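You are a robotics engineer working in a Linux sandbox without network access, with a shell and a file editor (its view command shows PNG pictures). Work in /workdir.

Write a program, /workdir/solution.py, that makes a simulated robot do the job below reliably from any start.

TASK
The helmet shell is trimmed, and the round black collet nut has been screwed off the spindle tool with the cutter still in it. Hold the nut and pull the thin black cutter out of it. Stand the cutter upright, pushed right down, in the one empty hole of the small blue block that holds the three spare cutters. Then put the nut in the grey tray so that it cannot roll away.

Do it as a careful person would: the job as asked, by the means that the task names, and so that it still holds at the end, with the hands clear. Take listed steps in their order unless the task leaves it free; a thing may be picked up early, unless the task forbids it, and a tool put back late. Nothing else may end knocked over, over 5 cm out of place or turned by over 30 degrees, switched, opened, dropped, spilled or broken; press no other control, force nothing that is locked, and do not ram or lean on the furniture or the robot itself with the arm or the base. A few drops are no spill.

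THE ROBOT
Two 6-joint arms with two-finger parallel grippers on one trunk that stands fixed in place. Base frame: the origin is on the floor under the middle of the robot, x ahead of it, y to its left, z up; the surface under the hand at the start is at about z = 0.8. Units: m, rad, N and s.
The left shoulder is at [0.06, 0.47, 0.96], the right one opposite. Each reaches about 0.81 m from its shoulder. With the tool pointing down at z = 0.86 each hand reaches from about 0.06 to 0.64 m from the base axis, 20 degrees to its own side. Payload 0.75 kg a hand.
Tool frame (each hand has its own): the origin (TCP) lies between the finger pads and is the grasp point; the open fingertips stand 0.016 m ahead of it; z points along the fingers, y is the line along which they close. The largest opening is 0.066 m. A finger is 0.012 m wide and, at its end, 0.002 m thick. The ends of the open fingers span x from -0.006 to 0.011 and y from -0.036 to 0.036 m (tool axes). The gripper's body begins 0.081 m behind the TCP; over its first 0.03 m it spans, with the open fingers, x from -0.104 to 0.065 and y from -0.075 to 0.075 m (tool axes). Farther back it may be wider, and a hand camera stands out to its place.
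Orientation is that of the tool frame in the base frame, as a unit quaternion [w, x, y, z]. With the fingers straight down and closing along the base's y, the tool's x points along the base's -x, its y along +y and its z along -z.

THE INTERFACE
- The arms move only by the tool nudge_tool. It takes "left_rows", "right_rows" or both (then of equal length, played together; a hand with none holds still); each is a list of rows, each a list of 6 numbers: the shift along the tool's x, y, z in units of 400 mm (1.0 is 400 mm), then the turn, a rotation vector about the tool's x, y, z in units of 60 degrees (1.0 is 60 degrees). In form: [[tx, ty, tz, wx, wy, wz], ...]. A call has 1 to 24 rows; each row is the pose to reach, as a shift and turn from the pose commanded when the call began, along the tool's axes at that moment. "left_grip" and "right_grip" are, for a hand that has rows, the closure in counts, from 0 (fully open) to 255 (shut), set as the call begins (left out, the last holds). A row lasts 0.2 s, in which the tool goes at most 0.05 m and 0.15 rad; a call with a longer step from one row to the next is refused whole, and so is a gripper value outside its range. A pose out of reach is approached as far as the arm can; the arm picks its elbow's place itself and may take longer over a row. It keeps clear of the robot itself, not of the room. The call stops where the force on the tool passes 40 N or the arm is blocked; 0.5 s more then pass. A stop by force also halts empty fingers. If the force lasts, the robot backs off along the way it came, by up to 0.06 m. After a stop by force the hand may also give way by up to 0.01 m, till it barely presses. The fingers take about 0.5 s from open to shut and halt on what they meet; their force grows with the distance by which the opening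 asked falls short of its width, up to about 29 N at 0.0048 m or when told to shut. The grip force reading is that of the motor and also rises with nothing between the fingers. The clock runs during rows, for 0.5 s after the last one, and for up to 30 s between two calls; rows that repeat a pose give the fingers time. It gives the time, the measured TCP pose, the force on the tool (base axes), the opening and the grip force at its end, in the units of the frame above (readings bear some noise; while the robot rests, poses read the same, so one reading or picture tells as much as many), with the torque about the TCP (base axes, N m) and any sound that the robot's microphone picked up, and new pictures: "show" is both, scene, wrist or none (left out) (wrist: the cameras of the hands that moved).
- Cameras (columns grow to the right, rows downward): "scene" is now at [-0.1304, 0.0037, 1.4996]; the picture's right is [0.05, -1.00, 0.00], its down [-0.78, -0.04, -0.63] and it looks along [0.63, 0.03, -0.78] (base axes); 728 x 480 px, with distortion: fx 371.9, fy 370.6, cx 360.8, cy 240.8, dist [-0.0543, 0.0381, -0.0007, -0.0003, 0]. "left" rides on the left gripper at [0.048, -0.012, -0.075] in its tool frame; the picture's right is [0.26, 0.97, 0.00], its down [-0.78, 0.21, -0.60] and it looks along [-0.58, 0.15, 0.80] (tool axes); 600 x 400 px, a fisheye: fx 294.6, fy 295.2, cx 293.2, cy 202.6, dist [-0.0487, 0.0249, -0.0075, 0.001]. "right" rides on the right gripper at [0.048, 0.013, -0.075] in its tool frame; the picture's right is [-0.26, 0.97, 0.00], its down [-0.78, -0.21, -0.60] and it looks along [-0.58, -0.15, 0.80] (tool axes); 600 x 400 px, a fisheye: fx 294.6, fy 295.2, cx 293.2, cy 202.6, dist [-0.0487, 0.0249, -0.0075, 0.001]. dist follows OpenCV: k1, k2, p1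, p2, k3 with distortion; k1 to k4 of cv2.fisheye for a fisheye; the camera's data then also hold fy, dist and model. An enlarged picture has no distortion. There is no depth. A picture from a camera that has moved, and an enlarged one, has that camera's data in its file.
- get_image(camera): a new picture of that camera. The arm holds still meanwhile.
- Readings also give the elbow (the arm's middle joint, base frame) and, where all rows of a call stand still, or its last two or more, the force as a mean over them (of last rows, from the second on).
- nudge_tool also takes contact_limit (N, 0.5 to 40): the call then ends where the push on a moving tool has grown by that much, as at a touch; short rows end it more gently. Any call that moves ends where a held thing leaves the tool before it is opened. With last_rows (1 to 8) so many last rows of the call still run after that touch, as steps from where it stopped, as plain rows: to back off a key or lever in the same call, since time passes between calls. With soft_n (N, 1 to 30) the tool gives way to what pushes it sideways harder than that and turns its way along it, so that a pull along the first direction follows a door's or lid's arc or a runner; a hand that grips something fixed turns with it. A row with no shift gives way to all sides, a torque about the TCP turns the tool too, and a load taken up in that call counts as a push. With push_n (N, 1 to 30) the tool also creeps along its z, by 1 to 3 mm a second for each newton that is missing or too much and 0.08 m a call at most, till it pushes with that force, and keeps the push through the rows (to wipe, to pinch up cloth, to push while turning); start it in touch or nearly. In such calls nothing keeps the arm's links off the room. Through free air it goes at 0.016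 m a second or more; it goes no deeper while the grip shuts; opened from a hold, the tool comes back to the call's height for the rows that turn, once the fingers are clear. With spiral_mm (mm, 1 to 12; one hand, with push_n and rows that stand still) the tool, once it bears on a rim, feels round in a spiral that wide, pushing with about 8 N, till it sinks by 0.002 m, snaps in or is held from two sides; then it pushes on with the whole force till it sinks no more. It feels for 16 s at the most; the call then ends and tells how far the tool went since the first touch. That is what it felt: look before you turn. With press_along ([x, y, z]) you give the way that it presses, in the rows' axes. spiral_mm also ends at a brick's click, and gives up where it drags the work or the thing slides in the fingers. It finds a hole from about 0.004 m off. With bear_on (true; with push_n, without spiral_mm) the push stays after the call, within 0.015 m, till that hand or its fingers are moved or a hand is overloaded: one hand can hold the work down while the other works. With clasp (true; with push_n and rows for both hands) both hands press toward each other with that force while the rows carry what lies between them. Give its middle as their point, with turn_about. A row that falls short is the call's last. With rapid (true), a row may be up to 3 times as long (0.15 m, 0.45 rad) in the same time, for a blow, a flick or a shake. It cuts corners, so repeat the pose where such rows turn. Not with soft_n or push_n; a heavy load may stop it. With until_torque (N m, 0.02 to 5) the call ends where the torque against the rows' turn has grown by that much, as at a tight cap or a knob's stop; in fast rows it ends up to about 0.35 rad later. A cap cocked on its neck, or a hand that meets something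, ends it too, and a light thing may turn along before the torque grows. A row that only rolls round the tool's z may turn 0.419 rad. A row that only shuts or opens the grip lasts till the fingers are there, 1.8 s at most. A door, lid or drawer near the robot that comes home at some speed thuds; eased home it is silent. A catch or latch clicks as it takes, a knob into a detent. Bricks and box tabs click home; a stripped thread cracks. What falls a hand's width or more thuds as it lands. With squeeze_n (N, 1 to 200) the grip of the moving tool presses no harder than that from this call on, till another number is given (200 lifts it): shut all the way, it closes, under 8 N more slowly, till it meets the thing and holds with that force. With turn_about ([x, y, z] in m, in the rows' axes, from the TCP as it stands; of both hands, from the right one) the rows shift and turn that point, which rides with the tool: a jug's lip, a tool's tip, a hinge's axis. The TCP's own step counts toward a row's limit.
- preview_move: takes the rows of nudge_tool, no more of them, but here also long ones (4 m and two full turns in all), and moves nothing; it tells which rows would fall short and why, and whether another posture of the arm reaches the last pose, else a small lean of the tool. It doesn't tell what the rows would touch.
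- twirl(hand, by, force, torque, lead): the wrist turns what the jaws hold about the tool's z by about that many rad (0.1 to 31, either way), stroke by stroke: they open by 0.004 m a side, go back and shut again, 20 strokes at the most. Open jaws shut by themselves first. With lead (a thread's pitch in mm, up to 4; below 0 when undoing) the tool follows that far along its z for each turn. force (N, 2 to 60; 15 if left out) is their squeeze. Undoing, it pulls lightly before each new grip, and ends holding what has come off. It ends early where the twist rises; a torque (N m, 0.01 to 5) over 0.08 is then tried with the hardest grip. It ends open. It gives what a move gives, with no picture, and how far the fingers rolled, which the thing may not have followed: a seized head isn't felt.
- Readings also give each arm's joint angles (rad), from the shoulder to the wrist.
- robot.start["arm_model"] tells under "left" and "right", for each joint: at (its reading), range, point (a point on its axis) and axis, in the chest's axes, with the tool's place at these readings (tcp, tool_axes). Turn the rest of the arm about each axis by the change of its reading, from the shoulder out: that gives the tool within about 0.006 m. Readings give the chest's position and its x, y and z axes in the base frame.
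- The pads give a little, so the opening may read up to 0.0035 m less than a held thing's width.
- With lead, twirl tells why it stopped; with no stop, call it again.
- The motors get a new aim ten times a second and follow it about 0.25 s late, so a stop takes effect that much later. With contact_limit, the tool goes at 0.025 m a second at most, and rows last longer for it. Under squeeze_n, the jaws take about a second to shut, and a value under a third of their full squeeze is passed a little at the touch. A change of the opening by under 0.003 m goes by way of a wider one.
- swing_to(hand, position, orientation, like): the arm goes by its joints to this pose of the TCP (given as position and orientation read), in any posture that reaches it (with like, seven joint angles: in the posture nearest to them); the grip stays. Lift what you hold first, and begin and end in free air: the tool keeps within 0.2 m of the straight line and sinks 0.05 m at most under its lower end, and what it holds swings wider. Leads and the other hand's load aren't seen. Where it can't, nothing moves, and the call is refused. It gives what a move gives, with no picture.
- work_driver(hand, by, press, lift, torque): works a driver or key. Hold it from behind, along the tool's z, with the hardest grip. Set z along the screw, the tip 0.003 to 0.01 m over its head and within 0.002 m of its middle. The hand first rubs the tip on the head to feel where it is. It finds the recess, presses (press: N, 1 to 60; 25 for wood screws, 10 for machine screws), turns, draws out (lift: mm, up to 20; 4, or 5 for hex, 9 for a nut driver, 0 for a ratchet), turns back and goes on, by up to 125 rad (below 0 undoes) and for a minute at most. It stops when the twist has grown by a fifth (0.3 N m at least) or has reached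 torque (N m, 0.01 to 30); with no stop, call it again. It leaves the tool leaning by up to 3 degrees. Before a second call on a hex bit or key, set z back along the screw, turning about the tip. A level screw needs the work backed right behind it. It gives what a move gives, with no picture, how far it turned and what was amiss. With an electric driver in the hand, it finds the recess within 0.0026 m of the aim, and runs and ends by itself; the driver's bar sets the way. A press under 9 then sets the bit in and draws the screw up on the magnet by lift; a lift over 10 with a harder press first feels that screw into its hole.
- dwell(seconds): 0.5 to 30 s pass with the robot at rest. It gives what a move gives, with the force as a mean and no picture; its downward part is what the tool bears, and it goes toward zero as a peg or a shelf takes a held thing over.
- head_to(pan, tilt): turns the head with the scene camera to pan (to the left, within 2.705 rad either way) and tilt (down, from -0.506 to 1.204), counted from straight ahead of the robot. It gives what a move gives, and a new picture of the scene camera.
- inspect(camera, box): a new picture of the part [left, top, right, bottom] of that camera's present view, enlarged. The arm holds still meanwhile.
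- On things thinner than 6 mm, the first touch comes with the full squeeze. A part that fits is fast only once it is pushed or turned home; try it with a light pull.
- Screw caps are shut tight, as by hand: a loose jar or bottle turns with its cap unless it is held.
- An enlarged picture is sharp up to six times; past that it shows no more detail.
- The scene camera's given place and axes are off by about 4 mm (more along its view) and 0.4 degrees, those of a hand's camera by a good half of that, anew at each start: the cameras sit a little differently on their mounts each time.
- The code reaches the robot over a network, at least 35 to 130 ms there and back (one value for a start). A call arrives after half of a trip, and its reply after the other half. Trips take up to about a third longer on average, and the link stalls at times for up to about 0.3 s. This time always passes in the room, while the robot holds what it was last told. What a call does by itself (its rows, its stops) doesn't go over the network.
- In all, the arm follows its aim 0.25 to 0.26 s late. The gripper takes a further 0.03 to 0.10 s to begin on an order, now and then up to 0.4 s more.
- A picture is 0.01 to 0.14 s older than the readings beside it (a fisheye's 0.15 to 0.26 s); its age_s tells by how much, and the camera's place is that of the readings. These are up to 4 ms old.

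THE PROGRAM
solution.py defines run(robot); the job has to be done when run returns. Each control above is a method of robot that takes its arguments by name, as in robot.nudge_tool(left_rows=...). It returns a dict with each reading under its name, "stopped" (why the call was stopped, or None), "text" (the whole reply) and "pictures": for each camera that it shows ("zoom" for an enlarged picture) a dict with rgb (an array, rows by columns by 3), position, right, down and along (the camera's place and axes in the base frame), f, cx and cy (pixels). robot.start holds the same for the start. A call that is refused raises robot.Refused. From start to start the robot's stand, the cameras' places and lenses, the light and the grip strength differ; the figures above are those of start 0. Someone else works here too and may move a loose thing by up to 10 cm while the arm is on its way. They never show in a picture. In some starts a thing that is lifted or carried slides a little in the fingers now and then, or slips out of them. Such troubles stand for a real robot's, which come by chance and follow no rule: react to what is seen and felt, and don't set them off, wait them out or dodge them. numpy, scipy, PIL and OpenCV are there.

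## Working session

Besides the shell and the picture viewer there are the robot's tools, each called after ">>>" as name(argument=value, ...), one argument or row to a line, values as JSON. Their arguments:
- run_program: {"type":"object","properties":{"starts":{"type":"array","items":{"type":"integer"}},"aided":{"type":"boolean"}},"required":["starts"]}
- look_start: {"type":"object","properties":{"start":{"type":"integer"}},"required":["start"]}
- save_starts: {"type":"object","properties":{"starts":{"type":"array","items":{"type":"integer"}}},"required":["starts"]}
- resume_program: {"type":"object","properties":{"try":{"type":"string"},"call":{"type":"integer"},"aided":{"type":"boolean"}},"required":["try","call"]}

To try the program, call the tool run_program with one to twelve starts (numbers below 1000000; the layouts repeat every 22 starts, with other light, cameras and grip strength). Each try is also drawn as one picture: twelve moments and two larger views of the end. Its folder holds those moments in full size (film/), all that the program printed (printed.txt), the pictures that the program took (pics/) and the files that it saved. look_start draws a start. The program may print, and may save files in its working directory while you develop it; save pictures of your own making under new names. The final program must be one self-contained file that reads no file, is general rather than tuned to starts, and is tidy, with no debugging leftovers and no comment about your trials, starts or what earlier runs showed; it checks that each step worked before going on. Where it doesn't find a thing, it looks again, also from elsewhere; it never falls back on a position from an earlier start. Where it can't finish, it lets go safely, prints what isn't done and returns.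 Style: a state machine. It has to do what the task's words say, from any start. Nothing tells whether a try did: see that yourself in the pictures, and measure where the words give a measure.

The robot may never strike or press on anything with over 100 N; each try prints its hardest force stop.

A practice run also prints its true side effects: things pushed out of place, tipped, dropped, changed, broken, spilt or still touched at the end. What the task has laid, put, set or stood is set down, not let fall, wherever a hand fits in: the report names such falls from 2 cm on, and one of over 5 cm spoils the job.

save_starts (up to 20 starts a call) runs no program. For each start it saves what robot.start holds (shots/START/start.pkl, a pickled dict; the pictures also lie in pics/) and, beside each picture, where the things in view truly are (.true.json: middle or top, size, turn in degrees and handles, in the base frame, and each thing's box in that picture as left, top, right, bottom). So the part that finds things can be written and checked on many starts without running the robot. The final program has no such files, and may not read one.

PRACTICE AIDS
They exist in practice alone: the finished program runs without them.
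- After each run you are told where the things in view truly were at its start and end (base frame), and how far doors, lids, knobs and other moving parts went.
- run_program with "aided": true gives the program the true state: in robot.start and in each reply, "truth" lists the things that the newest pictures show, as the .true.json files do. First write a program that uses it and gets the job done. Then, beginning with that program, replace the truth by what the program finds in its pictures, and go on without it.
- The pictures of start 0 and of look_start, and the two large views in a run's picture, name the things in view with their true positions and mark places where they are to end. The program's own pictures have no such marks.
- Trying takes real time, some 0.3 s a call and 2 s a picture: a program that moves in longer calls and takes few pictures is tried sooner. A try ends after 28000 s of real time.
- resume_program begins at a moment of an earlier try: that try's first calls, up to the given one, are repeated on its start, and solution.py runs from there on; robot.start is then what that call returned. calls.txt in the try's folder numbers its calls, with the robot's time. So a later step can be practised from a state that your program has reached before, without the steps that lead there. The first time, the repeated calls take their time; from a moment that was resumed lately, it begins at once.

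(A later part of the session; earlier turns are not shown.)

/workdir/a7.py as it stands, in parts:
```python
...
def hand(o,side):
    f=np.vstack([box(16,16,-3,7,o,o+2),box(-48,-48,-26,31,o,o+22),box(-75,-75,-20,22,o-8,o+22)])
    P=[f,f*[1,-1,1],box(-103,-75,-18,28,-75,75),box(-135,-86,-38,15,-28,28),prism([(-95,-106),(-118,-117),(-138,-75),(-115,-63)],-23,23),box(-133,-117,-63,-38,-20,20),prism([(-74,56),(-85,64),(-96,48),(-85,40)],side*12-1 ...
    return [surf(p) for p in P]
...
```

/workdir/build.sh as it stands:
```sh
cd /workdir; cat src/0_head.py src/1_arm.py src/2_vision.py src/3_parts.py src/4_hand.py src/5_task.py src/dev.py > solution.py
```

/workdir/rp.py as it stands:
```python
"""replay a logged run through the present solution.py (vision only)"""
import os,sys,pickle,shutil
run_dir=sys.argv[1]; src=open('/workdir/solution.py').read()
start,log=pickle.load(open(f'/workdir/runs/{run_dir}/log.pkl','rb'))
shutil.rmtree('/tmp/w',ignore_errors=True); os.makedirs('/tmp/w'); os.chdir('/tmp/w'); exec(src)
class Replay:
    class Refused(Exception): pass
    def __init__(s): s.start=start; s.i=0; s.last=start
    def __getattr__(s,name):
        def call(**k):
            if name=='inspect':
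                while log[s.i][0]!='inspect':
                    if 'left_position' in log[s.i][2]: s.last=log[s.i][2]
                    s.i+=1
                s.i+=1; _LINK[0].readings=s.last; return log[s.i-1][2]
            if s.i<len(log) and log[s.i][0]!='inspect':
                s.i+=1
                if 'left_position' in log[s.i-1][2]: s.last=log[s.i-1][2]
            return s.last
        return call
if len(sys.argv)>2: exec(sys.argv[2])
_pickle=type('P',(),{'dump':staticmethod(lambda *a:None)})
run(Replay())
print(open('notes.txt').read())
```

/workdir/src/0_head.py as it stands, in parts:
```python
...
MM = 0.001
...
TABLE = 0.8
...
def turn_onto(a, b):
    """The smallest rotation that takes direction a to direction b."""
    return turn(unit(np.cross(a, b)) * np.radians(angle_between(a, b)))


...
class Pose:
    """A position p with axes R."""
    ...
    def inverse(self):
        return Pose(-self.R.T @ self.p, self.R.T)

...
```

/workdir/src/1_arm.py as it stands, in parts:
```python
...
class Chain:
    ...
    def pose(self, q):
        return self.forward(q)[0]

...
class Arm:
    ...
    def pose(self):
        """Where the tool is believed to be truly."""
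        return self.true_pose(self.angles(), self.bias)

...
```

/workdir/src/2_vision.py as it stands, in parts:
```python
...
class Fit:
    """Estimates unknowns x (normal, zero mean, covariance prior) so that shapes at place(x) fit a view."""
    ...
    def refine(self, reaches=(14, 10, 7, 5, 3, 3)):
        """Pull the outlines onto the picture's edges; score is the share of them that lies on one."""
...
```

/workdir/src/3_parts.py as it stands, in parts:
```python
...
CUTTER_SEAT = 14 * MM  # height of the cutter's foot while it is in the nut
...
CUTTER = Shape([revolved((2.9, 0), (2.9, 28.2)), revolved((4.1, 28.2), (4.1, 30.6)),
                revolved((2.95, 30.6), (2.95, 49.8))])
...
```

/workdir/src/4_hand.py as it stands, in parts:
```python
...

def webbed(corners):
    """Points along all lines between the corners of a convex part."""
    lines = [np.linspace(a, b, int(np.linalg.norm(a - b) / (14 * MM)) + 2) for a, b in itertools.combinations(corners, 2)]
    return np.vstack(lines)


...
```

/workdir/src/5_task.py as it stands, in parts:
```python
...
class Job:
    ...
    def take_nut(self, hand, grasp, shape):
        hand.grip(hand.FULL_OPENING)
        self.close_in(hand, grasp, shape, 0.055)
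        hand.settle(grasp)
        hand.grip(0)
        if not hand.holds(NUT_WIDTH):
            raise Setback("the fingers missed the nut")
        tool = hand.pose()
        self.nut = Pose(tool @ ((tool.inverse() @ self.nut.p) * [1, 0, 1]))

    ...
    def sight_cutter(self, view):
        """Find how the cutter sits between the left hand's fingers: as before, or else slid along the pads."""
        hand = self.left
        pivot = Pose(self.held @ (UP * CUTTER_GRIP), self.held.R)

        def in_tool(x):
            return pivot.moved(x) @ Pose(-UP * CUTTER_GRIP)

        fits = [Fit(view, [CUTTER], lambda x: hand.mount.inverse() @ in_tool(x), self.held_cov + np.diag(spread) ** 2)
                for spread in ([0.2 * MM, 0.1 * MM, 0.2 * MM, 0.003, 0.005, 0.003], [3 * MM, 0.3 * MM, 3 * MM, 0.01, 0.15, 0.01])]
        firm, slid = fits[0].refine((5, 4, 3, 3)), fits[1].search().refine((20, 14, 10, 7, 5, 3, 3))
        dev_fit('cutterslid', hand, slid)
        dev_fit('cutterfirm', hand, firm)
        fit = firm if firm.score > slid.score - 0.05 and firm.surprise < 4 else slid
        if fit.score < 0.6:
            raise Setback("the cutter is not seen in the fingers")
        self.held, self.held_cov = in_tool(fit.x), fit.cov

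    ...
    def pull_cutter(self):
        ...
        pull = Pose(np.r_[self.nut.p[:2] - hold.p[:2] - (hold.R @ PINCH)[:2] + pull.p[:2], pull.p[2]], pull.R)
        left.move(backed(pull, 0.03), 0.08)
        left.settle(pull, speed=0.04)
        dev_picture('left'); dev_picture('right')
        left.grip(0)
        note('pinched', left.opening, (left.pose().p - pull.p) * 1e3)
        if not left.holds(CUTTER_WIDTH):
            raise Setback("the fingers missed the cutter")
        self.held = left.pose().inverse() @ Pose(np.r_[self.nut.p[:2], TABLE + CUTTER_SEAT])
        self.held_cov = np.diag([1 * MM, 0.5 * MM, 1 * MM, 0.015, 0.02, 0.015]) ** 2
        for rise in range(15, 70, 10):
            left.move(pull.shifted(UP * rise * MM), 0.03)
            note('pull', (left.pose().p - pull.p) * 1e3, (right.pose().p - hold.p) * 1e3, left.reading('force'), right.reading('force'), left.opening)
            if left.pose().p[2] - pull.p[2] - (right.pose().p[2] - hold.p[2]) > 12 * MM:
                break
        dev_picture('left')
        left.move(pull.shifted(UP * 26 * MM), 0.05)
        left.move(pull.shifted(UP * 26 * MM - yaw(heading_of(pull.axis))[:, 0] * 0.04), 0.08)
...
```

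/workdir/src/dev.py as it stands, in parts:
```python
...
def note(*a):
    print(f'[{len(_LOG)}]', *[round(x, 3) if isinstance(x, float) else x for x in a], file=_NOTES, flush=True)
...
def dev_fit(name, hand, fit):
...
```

View /workdir/m.png

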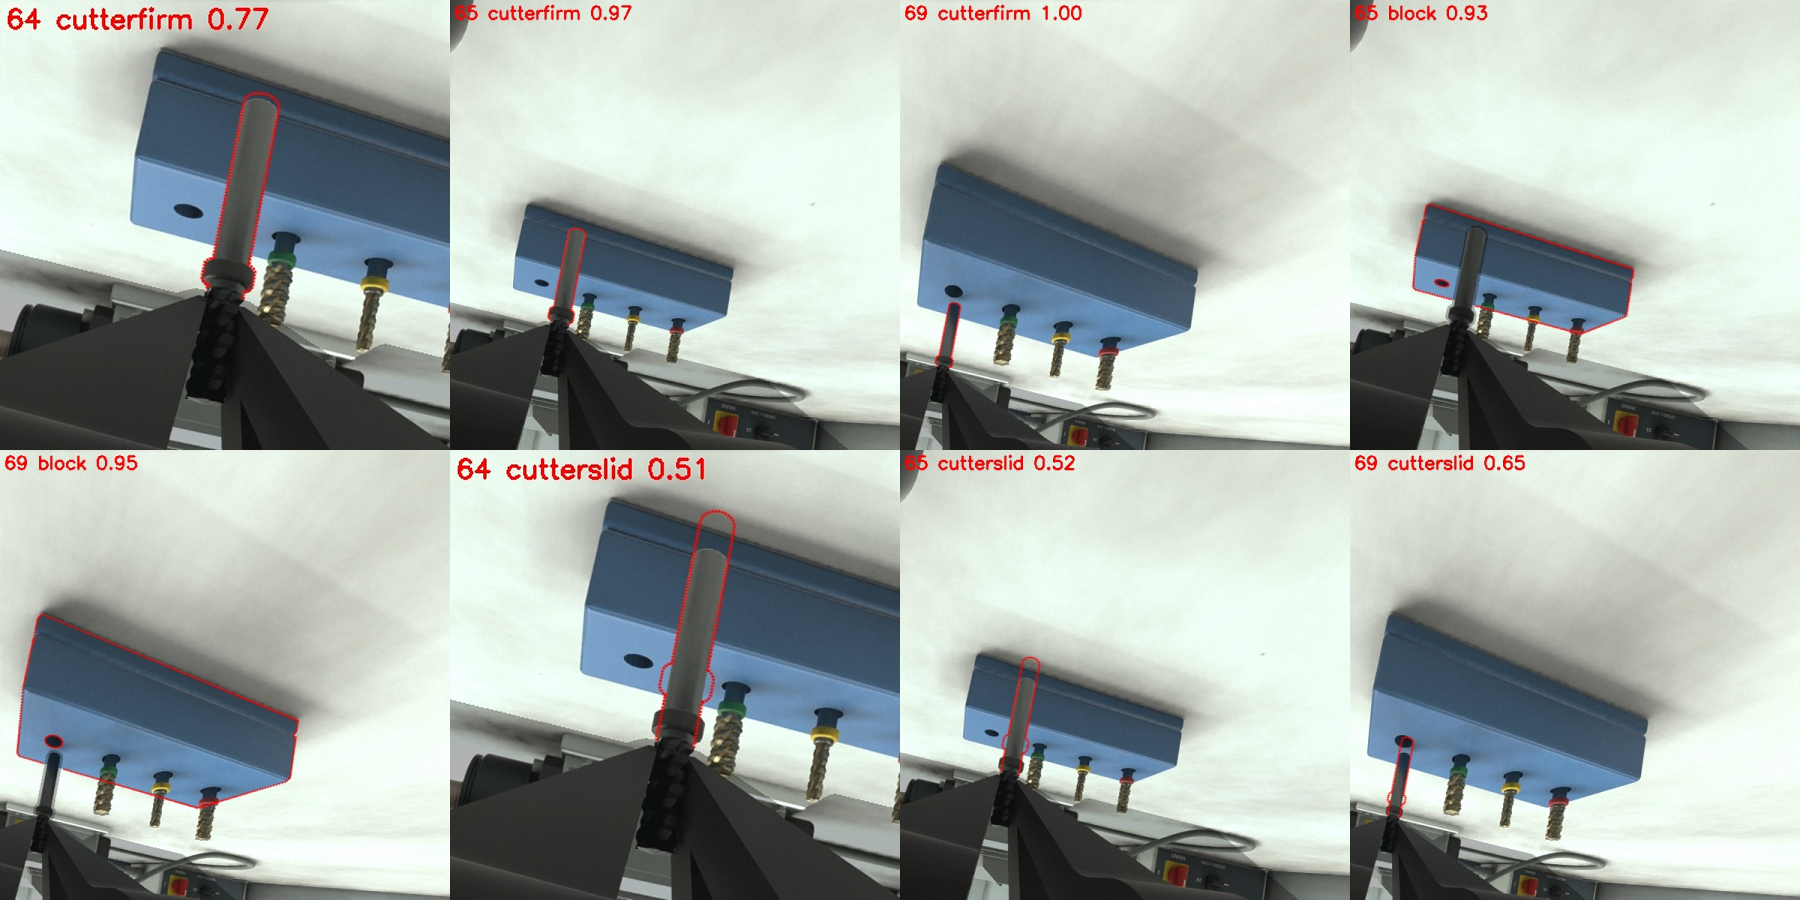

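```bash
cd /workdir && python3 - <<'EOF'
def sub(f,a,b):
    s=open(f).read(); assert a in s,(f,a); open(f,'w').write(s.replace(a,b))
t='src/5_task.py'
s=open(t).read(); i=s.index('        fits = [Fit(view, [CUTTER]'); j=s.index('        fit = firm if')
s=s[:i]+'''        def fitted(spread, slide):
            fit = Fit(view, [CUTTER], lambda x: hand.mount.inverse() @ in_tool(x), self.held_cov + np.diag(spread) ** 2)
            fit.x[:3] = pivot.axis * slide * MM
            return fit.refine()

        firm = fitted([0.2 * MM, 0.1 * MM, 0.2 * MM, 0.003, 0.005, 0.003], 0)
        slid = max((fitted([3 * MM, 0.3 * MM, 3 * MM, 0.01, 0.15, 0.01], slide) for slide in (0, -3, 3, -6, 6, -9)),
                   key=lambda fit: fit.score)
        dev_fit('cutterslid', hand, slid)
        dev_fit('cutterfirm', hand, firm)
'''+s[j:]
s=s.replace('''        self.held = left.pose().inverse() @ Pose(np.r_[self.nut.p[:2], TABLE + CUTTER_SEAT])
''','''        self.held = between_pads(left.pose().inverse() @ Pose(np.r_[self.nut.p[:2], TABLE + CUTTER_SEAT]))
        note('held0', self.held.p * 1e3, self.held.axis * 100)
''').replace("[1 * MM, 0.5 * MM, 1 * MM, 0.015, 0.02, 0.015]","[1 * MM, 0.3 * MM, 1 * MM, 0.015, 0.02, 0.015]")
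s=s.replace("self.nut = Pose(tool @ ((tool.inverse() @ self.nut.p) * [1, 0, 1]))","self.nut = Pose(tool @ between_pads(tool.inverse() @ self.nut).p)")
open(t,'w').write(s)
sub('src/4_hand.py','def webbed(','''def between_pads(pose):
    """A round part's pose in tool axes, once the shutting fingers have centred it."""
    return Pose(pose.p * [1, 0, 1], turn_onto(pose.axis, pose.axis * [1, 0, 1]) @ pose.R)


def webbed(''')
EOF
sh build.sh; python3 rp.py 010_start0 | grep  'cutter\|held'
```

```text
[43] held 0.041 [ 0.7  1.3 -0.4]
[50] held0 [35.5 -0.  36.1] [-75.7  -0.  -65.3]
[64] fit left cutterslid 0.97 s0.6 [-0.  -0.1 -1.2] [-0.1 -3.   0. ]
[64] fit left cutterfirm 0.96 s1.8 [-0.6  0.1  0. ] [ 0.  -1.9 -0.1]
[64] held [33.9  0.  37.2] [-73.5   0.1 -67.8]
[65] fit left cutterslid 0.97 s0.5 [ 0.2 -0.1 -0.3] [-0.1 -0.6  0.1]
[65] fit left cutterfirm 0.97 s0.5 [ 0.  -0.1 -0.1] [-0.1 -0.2  0.1]
[69] fit left cutterslid 1.00 s0.4 [ 0.2 -0.  -0.4] [ 0.1 -0.  -0.1]
[69] fit left cutterfirm 1.00 s0.7 [ 0.1 -0.  -0. ] [ 0.1  0.  -0.1]
[69] foot [5.4 2.5 3.7] held [33.9 -0.1 37.2] [-73.3   0.2 -68. ]
```

>>> run_program(
  starts=[1,2,3,4,5,6,7,8],
  aided=true,
)

```text
start 1: the program ran to its end; ended at 161 s after 107 calls; force stops 0; side effects: none; picture: runs/011_start1/film.png
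truly, at the start (base frame, m): collet nut middle [0.47, -0.05, 0.812], turned -90.0 degrees; black router burr middle [0.47, -0.05, 0.839], turned -90.0 degrees; fourth burr stand hole top [0.45, 0.075, 0.808], turned -90.0 degrees; scrap tray middle [0.45, -0.24, 0.822], turned -90.0 degrees; thick router burr middle [0.45, 0.105, 0.833], turned -90.0 degrees; slim router burr middle [0.45, 0.135, 0.833], turned -90.0 degrees; medium router burr middle [0.45, 0.165, 0.833], turned -90.0 degrees; burr stand middle [0.45, 0.12, 0.815], turned -90.0 degrees; spindle tool middle [0.69, 0.091, 0.867], turned 0.0 degrees; toggle clamp lever middle [0.629, -0.347, 0.917], turned to -0.0 degrees (shut 0.0, open 62.0)
truly, at the end (base frame, m): collet nut middle [0.447, -0.236, 0.816], turned -131.0 degrees; black router burr middle [0.449, 0.074, 0.833], turned -70.0 degrees; fourth burr stand hole top [0.449, 0.075, 0.808], turned -90.0 degrees; scrap tray middle [0.451, -0.24, 0.822], turned -90.0 degrees; medium router burr middle [0.45, 0.165, 0.833], turned -90.0 degrees; slim router burr middle [0.45, 0.135, 0.833], turned -90.0 degrees; thick router burr middle [0.45, 0.105, 0.833], turned -90.0 degrees; burr stand middle [0.45, 0.12, 0.815], turned -90.0 degrees; toggle clamp lever middle [0.629, -0.347, 0.917], turned to -0.0 degrees (shut 0.0, open 62.0)
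truly, parts that move: toggle clamp lever turns from 0 (shut) to 62 (open) degrees: -0 at the start, -0 to -0 on the way, -0 at the end; toggle clamp arm turns from -1 (shut) to 100 (open) degrees: 0 at the start, 0 to 0 on the way, 0 at the end

start 2: the program ran to its end; ended at 98 s after 63 calls; force stops 0; side effects: burr is still touched; picture: runs/011_start2/film.png
truly, at the start (base frame, m): collet nut middle [0.47, 0.05, 0.812], turned -90.0 degrees; black router burr middle [0.47, 0.05, 0.839], turned -90.0 degrees; fourth burr stand hole top [0.45, 0.175, 0.808], turned -90.0 degrees; scrap tray middle [0.45, -0.14, 0.822], turned -90.0 degrees; thick router burr middle [0.45, 0.205, 0.833], turned -90.0 degrees; slim router burr middle [0.45, 0.235, 0.833], turned -90.0 degrees; burr stand middle [0.45, 0.22, 0.815], turned -90.0 degrees; medium router burr middle [0.45, 0.265, 0.833], turned -90.0 degrees; toggle clamp lever middle [0.629, -0.247, 0.917], turned to -0.0 degrees (shut 0.0, open 62.0); spindle tool middle [0.69, 0.191, 0.867], turned 0.0 degrees
truly, at the end (base frame, m): collet nut middle [0.337, 0.128, 0.812], turned -95.0 degrees; black router burr middle [0.381, 0.173, 0.872], turned -51.0 degrees; fourth burr stand hole top [0.45, 0.175, 0.808], turned -90.0 degrees; scrap tray middle [0.45, -0.14, 0.822], turned -90.0 degrees; thick router burr middle [0.45, 0.205, 0.833], turned -90.0 degrees; slim router burr middle [0.45, 0.235, 0.833], turned -90.0 degrees; burr stand middle [0.45, 0.22, 0.815], turned -90.0 degrees; medium router burr middle [0.45, 0.265, 0.833], turned -90.0 degrees; spindle tool middle [0.69, 0.191, 0.867], turned 0.0 degrees; toggle clamp lever middle [0.629, -0.247, 0.917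], turned to -0.0 degrees (shut 0.0, open 62.0)
truly, parts that move: toggle clamp lever turns from 0 (shut) to 62 (open) degrees: -0 at the start, -0 to -0 on the way, -0 at the end; toggle clamp arm turns from -1 (shut) to 100 (open) degrees: 0 at the start, 0 to 0 on the way, 0 at the end
ecent call last):
  File "solution.py", line 965, in run
    _run(robot)
    ~~~~^^^^^^^
  File "solution.py", line 928, in run
    state = state()
  File "solution.py", line 891, in stand_cutter
    self.sight_hole(50)
    ~~~~~~~~~~~~~~~^^^^
  File "solution.py", line 812, in sight_hole
    hand.sight("block", [BLOCK, Shape([HOLE + self.hole])], self.block, view)
    ~~~~~~~~~~^^^^^^^^^^^^^^^^^^^^^^^^^^^^^^^^^^^^^^^^^^^^^^^^^^^^^^^^^^^^^^^
  File "solution.py", line 642, in sight
    raise Setback(f"the {name} is not where it was seen")
<run_path>.Setback: the block is not where it was seen

start 3: the program ran to its end; ended at 170 s after 120 calls; force stops 0; side effects: none; picture: runs/011_start3/film.png
truly, at the start (base frame, m): collet nut middle [0.47, 0.0, 0.812], turned -90.0 degrees; black router burr middle [0.47, 0.0, 0.839], turned -90.0 degrees; fourth burr stand hole top [0.45, 0.125, 0.808], turned -90.0 degrees; scrap tray middle [0.45, -0.19, 0.822], turned -90.0 degrees; thick router burr middle [0.45, 0.155, 0.833], turned -90.0 degrees; slim router burr middle [0.45, 0.185, 0.833], turned -90.0 degrees; medium router burr middle [0.45, 0.215, 0.833], turned -90.0 degrees; burr stand middle [0.45, 0.17, 0.815], turned -90.0 degrees; spindle tool middle [0.69, 0.141, 0.867], turned 0.0 degrees; toggle clamp lever middle [0.629, -0.297, 0.917], turned to -0.0 degrees (shut 0.0, open 62.0)
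truly, at the end (base frame, m): collet nut middle [0.453, -0.184, 0.816], turned -125.0 degrees; black router burr middle [0.448, 0.125, 0.833], turned -50.0 degrees; fourth burr stand hole top [0.449, 0.126, 0.808], turned -91.0 degrees; scrap tray middle [0.451, -0.189, 0.822], turned -90.0 degrees; medium router burr middle [0.45, 0.216, 0.833], turned -91.0 degrees; slim router burr middle [0.449, 0.186, 0.833], turned -91.0 degrees; thick router burr middle [0.449, 0.155, 0.833], turned -91.0 degrees; burr stand middle [0.449, 0.171, 0.815], turned -91.0 degrees; toggle clamp lever middle [0.629, -0.297, 0.917], turned to -0.0 degrees (shut 0.0, open 62.0)
truly, parts that move: toggle clamp lever turns from 0 (shut) to 62 (open) degrees: -0 at the start, -0 to -0 on the way, -0 at the end; toggle clamp arm turns from -1 (shut) to 100 (open) degrees: 0 at the start, 0 to 0 on the way, 0 at the end

start 4: the program ran to its end; ended at 151 s after 105 calls; force stops 0; side effects: none; picture: runs/011_start4/film.png
truly, at the start (base frame, m): collet nut middle [0.47, -0.05, 0.812], turned -90.0 degrees; black router burr middle [0.47, -0.05, 0.839], turned -90.0 degrees; fourth burr stand hole top [0.45, 0.075, 0.808], turned -90.0 degrees; scrap tray middle [0.45, -0.24, 0.822], turned -90.0 degrees; thick router burr middle [0.45, 0.105, 0.833], turned -90.0 degrees; slim router burr middle [0.45, 0.135, 0.833], turned -90.0 degrees; medium router burr middle [0.45, 0.165, 0.833], turned -90.0 degrees; burr stand middle [0.45, 0.12, 0.815], turned -90.0 degrees; toggle clamp lever middle [0.629, -0.347, 0.917], turned to -0.0 degrees (shut 0.0, open 62.0); spindle tool middle [0.69, 0.091, 0.867], turned 0.0 degrees; toggle clamp arm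 middle [0.768, -0.347, 0.916], turned to 0.0 degrees (shut -1.0, open 100.0)
truly, at the end (base frame, m): collet nut middle [0.446, -0.237, 0.816], turned -142.0 degrees; black router burr middle [0.45, 0.073, 0.833], turned -58.0 degrees; fourth burr stand hole top [0.45, 0.074, 0.808], turned -90.0 degrees; scrap tray middle [0.451, -0.24, 0.822], turned -90.0 degrees; medium router burr middle [0.45, 0.164, 0.833], turned -90.0 degrees; slim router burr middle [0.45, 0.134, 0.833], turned -90.0 degrees; thick router burr middle [0.45, 0.104, 0.833], turned -90.0 degrees; burr stand middle [0.45, 0.119, 0.815], turned -90.0 degrees; toggle clamp lever middle [0.629, -0.347, 0.917], turned to -0.0 degrees (shut 0.0, open 62.0)
truly, parts that move: toggle clamp lever turns from 0 (shut) to 62 (open) degrees: -0 at the start, -0 to -0 on the way, -0 at the end; toggle clamp arm turns from -1 (shut) to 100 (open) degrees: 0 at the start, 0 to 0 on the way, 0 at the end

start 5: the program ran to its end; ended at 28 s after 17 calls; force stops 0; side effects: none; picture: runs/011_start5/film.png
truly, at the start (base frame, m): collet nut middle [0.47, 0.05, 0.812], turned -90.0 degrees; black router burr middle [0.47, 0.05, 0.839], turned -90.0 degrees; fourth burr stand hole top [0.45, 0.175, 0.808], turned -90.0 degrees; scrap tray middle [0.45, -0.14, 0.822], turned -90.0 degrees; thick router burr middle [0.45, 0.205, 0.833], turned -90.0 degrees; slim router burr middle [0.45, 0.235, 0.833], turned -90.0 degrees; burr stand middle [0.45, 0.22, 0.815], turned -90.0 degrees; medium router burr middle [0.45, 0.265, 0.833], turned -90.0 degrees; toggle clamp lever middle [0.629, -0.247, 0.917], turned to -0.0 degrees (shut 0.0, open 62.0)
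truly, at the end (base frame, m): collet nut middle [0.407, 0.051, 0.812], turned -73.0 degrees; black router burr middle [0.407, 0.051, 0.839], turned -73.0 degrees; fourth burr stand hole top [0.45, 0.175, 0.808], turned -90.0 degrees; scrap tray middle [0.45, -0.14, 0.822], turned -90.0 degrees; thick router burr middle [0.45, 0.205, 0.833], turned -90.0 degrees; burr stand middle [0.45, 0.22, 0.815], turned -90.0 degrees; slim router burr middle [0.45, 0.235, 0.833], turned -90.0 degrees; medium router burr middle [0.45, 0.265, 0.833], turned -90.0 degrees; spindle tool middle [0.69, 0.191, 0.867], turned 0.0 degrees; toggle clamp lever middle [0.629, -0.247, 0.917], turned to -0.0 degrees (shut 0.0, open 62.0)
truly, parts that move: toggle clamp lever turns from 0 (shut) to 62 (open) degrees: -0 at the start, -0 to -0 on the way, -0 at the end; toggle clamp arm turns from -1 (shut) to 100 (open) degrees: 0 at the start, 0 to 0 on the way, 0 at the end
 "solution.py", line 842, in fetch_nut
    self.carry_nut(hand, put)
    ~~~~~~~~~~~~~~^^^^^^^^^^^
  File "solution.py", line 761, in carry_nut
    hand.move(goal.shifted(UP * lift), 0.1, rest=2)
    ~~~~~~~~~^^^^^^^^^^^^^^^^^^^^^^^^^^^^^^^^^^^^^^
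  File "solution.py", line 258, in move
    self.play(commands)
    ~~~~~~~~~^^^^^^^^^^
  File "solution.py", line 221, in play
    raise Setback(f"the {self.side} arm was stopped: {reply['stopped']}")
<run_path>.Setback: the left arm was stopped: stopped in row 10 (left hand): the held thing left the tool; the commanded pose is now the measured one

start 6: the program ran to its end; ended at 158 s after 105 calls; force stops 0; side effects: none; picture: runs/011_start6/film.png
truly, at the start (base frame, m): collet nut middle [0.47, 0.0, 0.812], turned -90.0 degrees; black router burr middle [0.47, 0.0, 0.839], turned -90.0 degrees; fourth burr stand hole top [0.45, 0.125, 0.808], turned -90.0 degrees; scrap tray middle [0.45, -0.19, 0.822], turned -90.0 degrees; thick router burr middle [0.45, 0.155, 0.833], turned -90.0 degrees; slim router burr middle [0.45, 0.185, 0.833], turned -90.0 degrees; medium router burr middle [0.45, 0.215, 0.833], turned -90.0 degrees; burr stand middle [0.45, 0.17, 0.815], turned -90.0 degrees; toggle clamp lever middle [0.629, -0.297, 0.917], turned to -0.0 degrees (shut 0.0, open 62.0); spindle tool middle [0.69, 0.141, 0.867], turned 0.0 degrees
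truly, at the end (base frame, m): collet nut middle [0.448, -0.185, 0.816], turned -140.0 degrees; black router burr middle [0.45, 0.125, 0.833], turned -71.0 degrees; fourth burr stand hole top [0.449, 0.125, 0.808], turned -90.0 degrees; scrap tray middle [0.452, -0.189, 0.822], turned -90.0 degrees; medium router burr middle [0.45, 0.215, 0.833], turned -90.0 degrees; slim router burr middle [0.45, 0.185, 0.833], turned -90.0 degrees; thick router burr middle [0.45, 0.155, 0.833], turned -90.0 degrees; burr stand middle [0.45, 0.17, 0.815], turned -90.0 degrees; toggle clamp lever middle [0.629, -0.297, 0.917], turned to -0.0 degrees (shut 0.0, open 62.0)
truly, parts that move: toggle clamp lever turns from 0 (shut) to 62 (open) degrees: -0 at the start, -0 to -0 on the way, -0 at the end; toggle clamp arm turns from -1 (shut) to 100 (open) degrees: 0 at the start, 0 to 0 on the way, 0 at the end

start 7: the program ran to its end; ended at 26 s after 16 calls; force stops 0; side effects: none; picture: runs/011_start7/film.png
truly, at the start (base frame, m): collet nut middle [0.47, -0.05, 0.812], turned -90.0 degrees; black router burr middle [0.47, -0.05, 0.839], turned -90.0 degrees; fourth burr stand hole top [0.45, 0.075, 0.808], turned -90.0 degrees; scrap tray middle [0.45, -0.24, 0.822], turned -90.0 degrees; thick router burr middle [0.45, 0.105, 0.833], turned -90.0 degrees; slim router burr middle [0.45, 0.135, 0.833], turned -90.0 degrees; medium router burr middle [0.45, 0.165, 0.833], turned -90.0 degrees; burr stand middle [0.45, 0.12, 0.815], turned -90.0 degrees; toggle clamp lever middle [0.629, -0.347, 0.917], turned to -0.0 degrees (shut 0.0, open 62.0); toggle clamp arm middle [0.768, -0.347, 0.916], turned to 0.0 degrees (shut -1.0, open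 100.0)
truly, at the end (base frame, m): collet nut middle [0.422, -0.007, 0.812], turned -102.0 degrees; black router burr middle [0.422, -0.007, 0.839], turned -102.0 degrees; fourth burr stand hole top [0.45, 0.075, 0.808], turned -90.0 degrees; scrap tray middle [0.45, -0.24, 0.822], turned -90.0 degrees; thick router burr middle [0.45, 0.105, 0.833], turned -90.0 degrees; burr stand middle [0.45, 0.12, 0.815], turned -90.0 degrees; slim router burr middle [0.45, 0.135, 0.833], turned -90.0 degrees; medium router burr middle [0.45, 0.165, 0.833], turned -90.0 degrees; spindle tool middle [0.69, 0.091, 0.867], turned 0.0 degrees; toggle clamp lever middle [0.629, -0.347, 0.917], turned to -0.0 degrees (shut 0.0, open 62.0)
truly, parts that move: toggle clamp lever turns from 0 (shut) to 62 (open) degrees: -0 at the start, -0 to -0 on the way, -0 at the end; toggle clamp arm turns from -1 (shut) to 100 (open) degrees: 0 at the start, 0 to 0 on the way, 0 at the end
"solution.py", line 842, in fetch_nut
    self.carry_nut(hand, put)
    ~~~~~~~~~~~~~~^^^^^^^^^^^
  File "solution.py", line 761, in carry_nut
    hand.move(goal.shifted(UP * lift), 0.1, rest=2)
    ~~~~~~~~~^^^^^^^^^^^^^^^^^^^^^^^^^^^^^^^^^^^^^^
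  File "solution.py", line 258, in move
    self.play(commands)
    ~~~~~~~~~^^^^^^^^^^
  File "solution.py", line 221, in play
    raise Setback(f"the {self.side} arm was stopped: {reply['stopped']}")
<run_path>.Setback: the right arm was stopped: stopped in row 9 (right hand): the held thing left the tool; the commanded pose is now the measured one

start 8: the program ran to its end; ended at 36 s after 25 calls; force stops 0; side effects: none; picture: runs/011_start8/film.png
truly, at the start (base frame, m): collet nut middle [0.47, 0.05, 0.812], turned -90.0 degrees; black router burr middle [0.47, 0.05, 0.839], turned -90.0 degrees; fourth burr stand hole top [0.45, 0.175, 0.808], turned -90.0 degrees; scrap tray middle [0.45, -0.14, 0.822], turned -90.0 degrees; thick router burr middle [0.45, 0.205, 0.833], turned -90.0 degrees; slim router burr middle [0.45, 0.235, 0.833], turned -90.0 degrees; medium router burr middle [0.45, 0.265, 0.833], turned -90.0 degrees; burr stand middle [0.45, 0.22, 0.815], turned -90.0 degrees; toggle clamp lever middle [0.629, -0.247, 0.917], turned to -0.0 degrees (shut 0.0, open 62.0); spindle tool middle [0.69, 0.191, 0.867], turned 0.0 degrees
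truly, at the end (base frame, m): collet nut middle [0.337, 0.134, 0.812], turned -94.0 degrees; black router burr middle [0.337, 0.134, 0.839], turned -94.0 degrees; fourth burr stand hole top [0.45, 0.175, 0.808], turned -90.0 degrees; scrap tray middle [0.45, -0.14, 0.822], turned -90.0 degrees; thick router burr middle [0.45, 0.205, 0.833], turned -90.0 degrees; slim router burr middle [0.45, 0.235, 0.833], turned -90.0 degrees; burr stand middle [0.45, 0.22, 0.815], turned -90.0 degrees; medium router burr middle [0.45, 0.265, 0.833], turned -90.0 degrees; toggle clamp lever middle [0.629, -0.247, 0.917], turned to -0.0 degrees (shut 0.0, open 62.0); spindle tool middle [0.69, 0.191, 0.867], turned 0.0 degrees
truly, parts that move: toggle clamp lever turns from 0 (shut) to 62 (open) degrees: -0 at the start, -0 to -0 on the way, -0 at the end; toggle clamp arm turns from -1 (shut) to 100 (open) degrees: 0 at the start, 0 to 0 on the way, 0 at the end
ecent call last):
  File "solution.py", line 965, in run
    _run(robot)
    ~~~~^^^^^^^
  File "solution.py", line 928, in run
    state = state()
  File "solution.py", line 852, in pull_cutter
    hold, pull = self.pulling_poses(self.nut.p, self.rate_stance(self.nut.p)[1])
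                 ~~~~~~~~~~~~~~~~~~^^^^^^^^^^^^^^^^^^^^^^^^^^^^^^^^^^^^^^^^^^^^^
  File "solution.py", line 708, in pulling_poses
    return (pinching(spot + UP * NUT_GRIP, heading + 150, HOLD_LEAN),
                                           ~~~~~~~~^~~~~
TypeError: unsupported operand type(s) for +: 'NoneType' and 'int'
```

```bash
cd /workdir && cat src/0_head.py src/1_arm.py
```

```text
"""Pull the cutter out of the collet nut, stand it in the blue block and put the nut in the tray.

The scene camera tells roughly where things are. The arms' readings are off by centimetres,
so every approach is steered by fitting outlines of the known parts to the hand cameras' pictures.
"""
import itertools

import cv2
import numpy as np
from scipy.linalg import block_diag
from scipy.spatial.transform import Rotation

MM = 0.001
UP = np.array([0.0, 0.0, 1.0])
TABLE = 0.8
WORK_AREA = (0.42, 0.18, 0.42)  # the free part of the table: middle in x, half depth, half width


class Setback(Exception):
    """A step did not work; the state machine looks afresh at how things stand."""


# ---------------------------------------------------------------- geometry

def unit(v):
    return v / (np.linalg.norm(v, axis=-1, keepdims=True) + 1e-12)


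def turn(vector):
    return Rotation.from_rotvec(vector).as_matrix()


def turn_vector(matrix):
    return Rotation.from_matrix(matrix).as_rotvec()


def yaw(degrees):
    return turn(UP * np.radians(degrees))


def heading_of(v):
    return np.degrees(np.arctan2(v[1], v[0]))


def angle_between(a, b):
    return np.degrees(np.arccos(np.clip(unit(a) @ unit(b), -1, 1)))


def turn_onto(a, b):
    """The smallest rotation that takes direction a to direction b."""
    return turn(unit(np.cross(a, b)) * np.radians(angle_between(a, b)))


def nearest_rotation(matrix):
    u, _, vt = np.linalg.svd(matrix)
    return u @ vt


def leaning(heading, lean):
    """Tool axes with the fingers pointing along heading, lean degrees up from straight down."""
    return yaw(heading) @ turn([0, -np.radians(lean), 0]) @ np.diag([-1.0, 1.0, -1.0])


class Pose:
    """A position p with axes R."""

    def __init__(self, p, R=None):
        self.p = np.array(p, float)
        self.R = np.eye(3) if R is None else R

    def __matmul__(self, other):
        if isinstance(other, Pose):
            return Pose(self.p + self.R @ other.p, self.R @ other.R)
        return np.asarray(other) @ self.R.T + self.p

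    def inverse(self):
        return Pose(-self.R.T @ self.p, self.R.T)

    def shifted(self, by):
        return Pose(self.p + by, self.R)

    def offset_to(self, other):
        return np.r_[other.p - self.p, turn_vector(other.R @ self.R.T)]

    def moved(self, offset):
        return Pose(self.p + offset[:3], turn(offset[3:]) @ self.R)

    @property
    def axis(self):
        return self.R[:, 2]


# ---------------------------------------------------------------- arms

class Link:
    """The robot's controls, remembering the newest readings."""

    def __init__(self, robot):
        self.robot = robot
        self.readings = robot.start

    def call(self, control, **arguments):
        try:
            reply = getattr(self.robot, control)(**arguments)
        except self.robot.Refused as refusal:
            raise Setback(f"{control} was refused: {refusal}") from refusal
        if "left_position" in reply:
            self.readings = reply
        return reply


class Chain:
    """Kinematics of one arm, from the model that the robot gives."""

    def __init__(self, start, side):
        model = start["arm_model"][side]
        chest = Pose(start["chest position"], np.array(start["chest axes"], float).T)
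        self.joints = [i for i, (low, high) in enumerate(model["range"]) if high > low]
        self.home = np.array(model["at"])[self.joints]
        self.limits = np.array(model["range"])[self.joints]
        self.points = chest @ np.array(model["point"])[self.joints]
        self.axes = unit(np.array(model["axis"])[self.joints] @ chest.R.T)
        self.tool = chest @ Pose(model["tcp"], nearest_rotation(np.array(model["tool_axes"]).T))
        self.shoulder = self.points[1]
        self.wrist = self.tool.inverse() @ self.points[4]

    def forward(self, q):
        """The tool's pose and Jacobian at joint angles q."""
        frame, axes, points = Pose(np.zeros(3)), [], []
        for R, axis, point in zip(turn(self.axes * (q - self.home)[:, None]), self.axes, self.points):
            axes.append(frame.R @ axis)
            points.append(frame @ point)
            frame = frame @ Pose(point - R @ point, R)
        tool = frame @ self.tool
        return tool, np.vstack([np.cross(axes, tool.p - np.array(points)).T, np.array(axes).T])

    def pose(self, q):
        return self.forward(q)[0]

    def bring(self, point, goal, q):
        """q with waist, shoulder and elbow changed so that a point of the tool is at goal, or None."""
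        for _ in range(25):
            tool, J = self.forward(q)
            error = goal - tool @ point
            if np.abs(error).max() < 2e-5:
                return q
            step = np.linalg.solve(J[:3, :3] + np.cross(J[3:, :3].T, tool.R @ point).T, error)
            q = q + np.r_[step * min(1.0, 0.4 / np.abs(step).max()), 0, 0, 0]
        return None

    def posture(self, goal):
        """Joint angles for goal with the elbow up and the wrist bent forward, or None."""
        q = self.bring(self.wrist, goal @ self.wrist, np.r_[self.home[:3], 0, 0, 0])
        if q is None:
            return None
        tool, J = self.forward(q)
        roll, pitch = J[3:, 3], J[3:, 4]
        frame = np.column_stack([roll, pitch, np.cross(roll, pitch)])
        q[3:] = Rotation.from_matrix(frame.T @ goal.R @ tool.R.T @ frame).as_euler("XYX")
        return q if self.slack(q) > 0 else None

    def slack(self, q):
        """How far q is from the nearest joint limit, stretched elbow or straight wrist (rad)."""
        return min((q - self.limits[:, 0]).min(), (self.limits[:, 1] - q).min(), q[2] - 0.3, q[4] - 0.05)


class Arm:
    """Moves one hand in true coordinates, allowing for joint friction and for errors of the readings."""

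    FRICTION_BAND = np.array([3.0, 17.0, 7.0, 3.0, 4.0, 3.0]) * 1e-3
    STIFFNESS = np.array([400.0, 170.0, 400.0, 100.0, 150.0, 100.0])  # N m / rad
    ENCODER_STEP = 1.6e-3
    BIAS_SPREAD = np.r_[np.radians([1.5, 1.5, 1.5, 3.5, 3.0, 3.0]), 8 * MM, 8 * MM, 4 * MM]
    BIAS_DRIFT = np.r_[np.radians([0.2, 0.2, 0.3, 1.2, 1.2, 1.2]), 4 * MM, 4 * MM, 3 * MM]
    FULL_OPENING = 0.066

    def __init__(self, link, side):
        self.link, self.side = link, side
        self.chain = Chain(link.readings, side)
        self.command = self.angles()
        self.bias = np.zeros(9)  # true minus read: six joint angles, then a shift
        self.doubt()

    def doubt(self):
        """Take the bias as unknown again."""
        self.bias_cov = np.diag(self.BIAS_SPREAD ** 2)
        self.last_fix = self.angles()

    def reading(self, name):
        return self.link.readings[f"{self.side}_{name}"]

    @property
    def opening(self):
        return self.reading("opening")

    def angles(self):
        return np.array(self.reading("joint angles"))[self.chain.joints]

    def true_pose(self, q, bias):
        return self.chain.pose(q + bias[:6]).shifted(bias[6:])

    def pose(self):
        """Where the tool is believed to be truly."""
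        return self.true_pose(self.angles(), self.bias)

    def posture(self, goal):
        return self.chain.posture(goal.shifted(-self.bias[6:]))

    def reaches(self, goal, slack=0.2):
        q = self.posture(goal)
        return q is not None and self.chain.slack(q) > slack

    def play(self, commands, **options):
        """Command a series of joint angles, as rows relative to the present command."""
        origin = self.chain.pose(self.command).inverse()
        steps = [origin @ self.chain.pose(q) for q in commands]
        rows = [np.r_[s.p / 0.4, turn_vector(s.R) / np.radians(60)].tolist() for s in steps]
        reply = self.link.call("nudge_tool", **{f"{self.side}_rows": rows}, **options)
        self.command = self.angles() if reply["stopped"] else commands[-1]
        if reply["stopped"]:
            raise Setback(f"the {self.side} arm was stopped: {reply['stopped']}")

    def plan(self, goal, speed):
        """Motor angles for each row: the TCP goes straight to goal while the wrist's joints turn evenly."""
        begin, end = self.angles() + self.bias[:6], self.posture(goal)

        def path(parts):
            q, first, last = begin, self.chain.pose(begin).p, self.chain.pose(end).p
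            for t in parts:
                q = np.r_[q[:3], begin[3:] + t * (end - begin)[3:]]
                q = self.chain.bring(np.zeros(3), first + t * (last - first), q)
                if q is None:
                    raise Setback(f"the {self.side} hand has no straight way to {goal.p.round(3)}")
                yield q

        if end is None:
            raise Setback(f"the {self.side} hand cannot reach {goal.p.round(3)}")
        tenths = [self.chain.pose(q) for q in path(np.linspace(0, 1, 11))]
        steps = np.array([a.offset_to(b) for a, b in zip(tenths, tenths[1:])])
        rows = 10 * max(np.linalg.norm(steps[0, :3]) / (0.2 * speed), np.linalg.norm(steps[:, 3:], axis=1).max() / 0.09)
        t = np.linspace(0, 1, int(1.35 * rows) + 2)[1:]
        return np.array(list(path(t + t * t * (1 - t)))) - self.bias[:6]

    def move(self, goal, speed=0.15, rest=0):
        """Go to goal; each joint's command leads it by the friction that it has to overcome."""
        path = self.plan(goal, speed)
        path = np.vstack([path] + [path[-1]] * rest)
        band = self.FRICTION_BAND
        for part in np.array_split(path, int(np.ceil(len(path) / 24))):
            begin = anchor = self.angles()
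            lead, commands = np.clip(self.command - begin, -1.5 * band, 1.5 * band), []
            for q in part:
                moving = np.abs(q - anchor) > self.ENCODER_STEP
                way = np.sign(q - anchor)
                lead = np.where(moving & (lead * way < 0.7 * band), way * band, lead)
                anchor = np.where(moving, q, anchor)
                commands.append(q + lead)
            self.play(commands)
            travelled = np.ptp(np.vstack([begin, part]), axis=0) > 0.08
            self.command = np.where(travelled, self.angles() + np.sign(lead) * band, self.command)

    def settle(self, goal, within=1.5 * MM, speed=0.06, tries=3):
        """Move to goal and make small corrections till the hand is there."""
        for _ in range(tries):
            self.move(goal, speed, rest=2)
            if np.linalg.norm(self.pose().p - goal.p) < within:
                return

    def lower(self, goal, step=3 * MM):
        """Sink step by step to goal, from straight above it; tell whether something held the hand up."""
        height = self.pose().p[2] - goal.p[2]
        for left in np.linspace(height, 0, int(np.ceil(abs(height) / step)) + 1)[1:]:
            self.move(goal.shifted(UP * left), 0.03)
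            if self.pose().p[2] - goal.p[2] - left > 4 * MM:
                return True
        return False

    def push(self, force):
        """Load the soft joints so that the hand bears on what it touches with this force (less their friction)."""
        q = self.angles()
        goal = q + self.chain.forward(q)[1][:3].T @ force / self.STIFFNESS
        self.play(np.linspace(self.command, goal, 5)[1:])

    def relax(self):
        self.push(np.zeros(3))

    def grip(self, opening):
        closure = int(round(255 * (1 - opening / self.FULL_OPENING)))
        self.play([self.command] * 3, **{f"{self.side}_grip": closure})

    def holds(self, width):
        return width - 4.5 * MM < self.opening < width + 3 * MM
```

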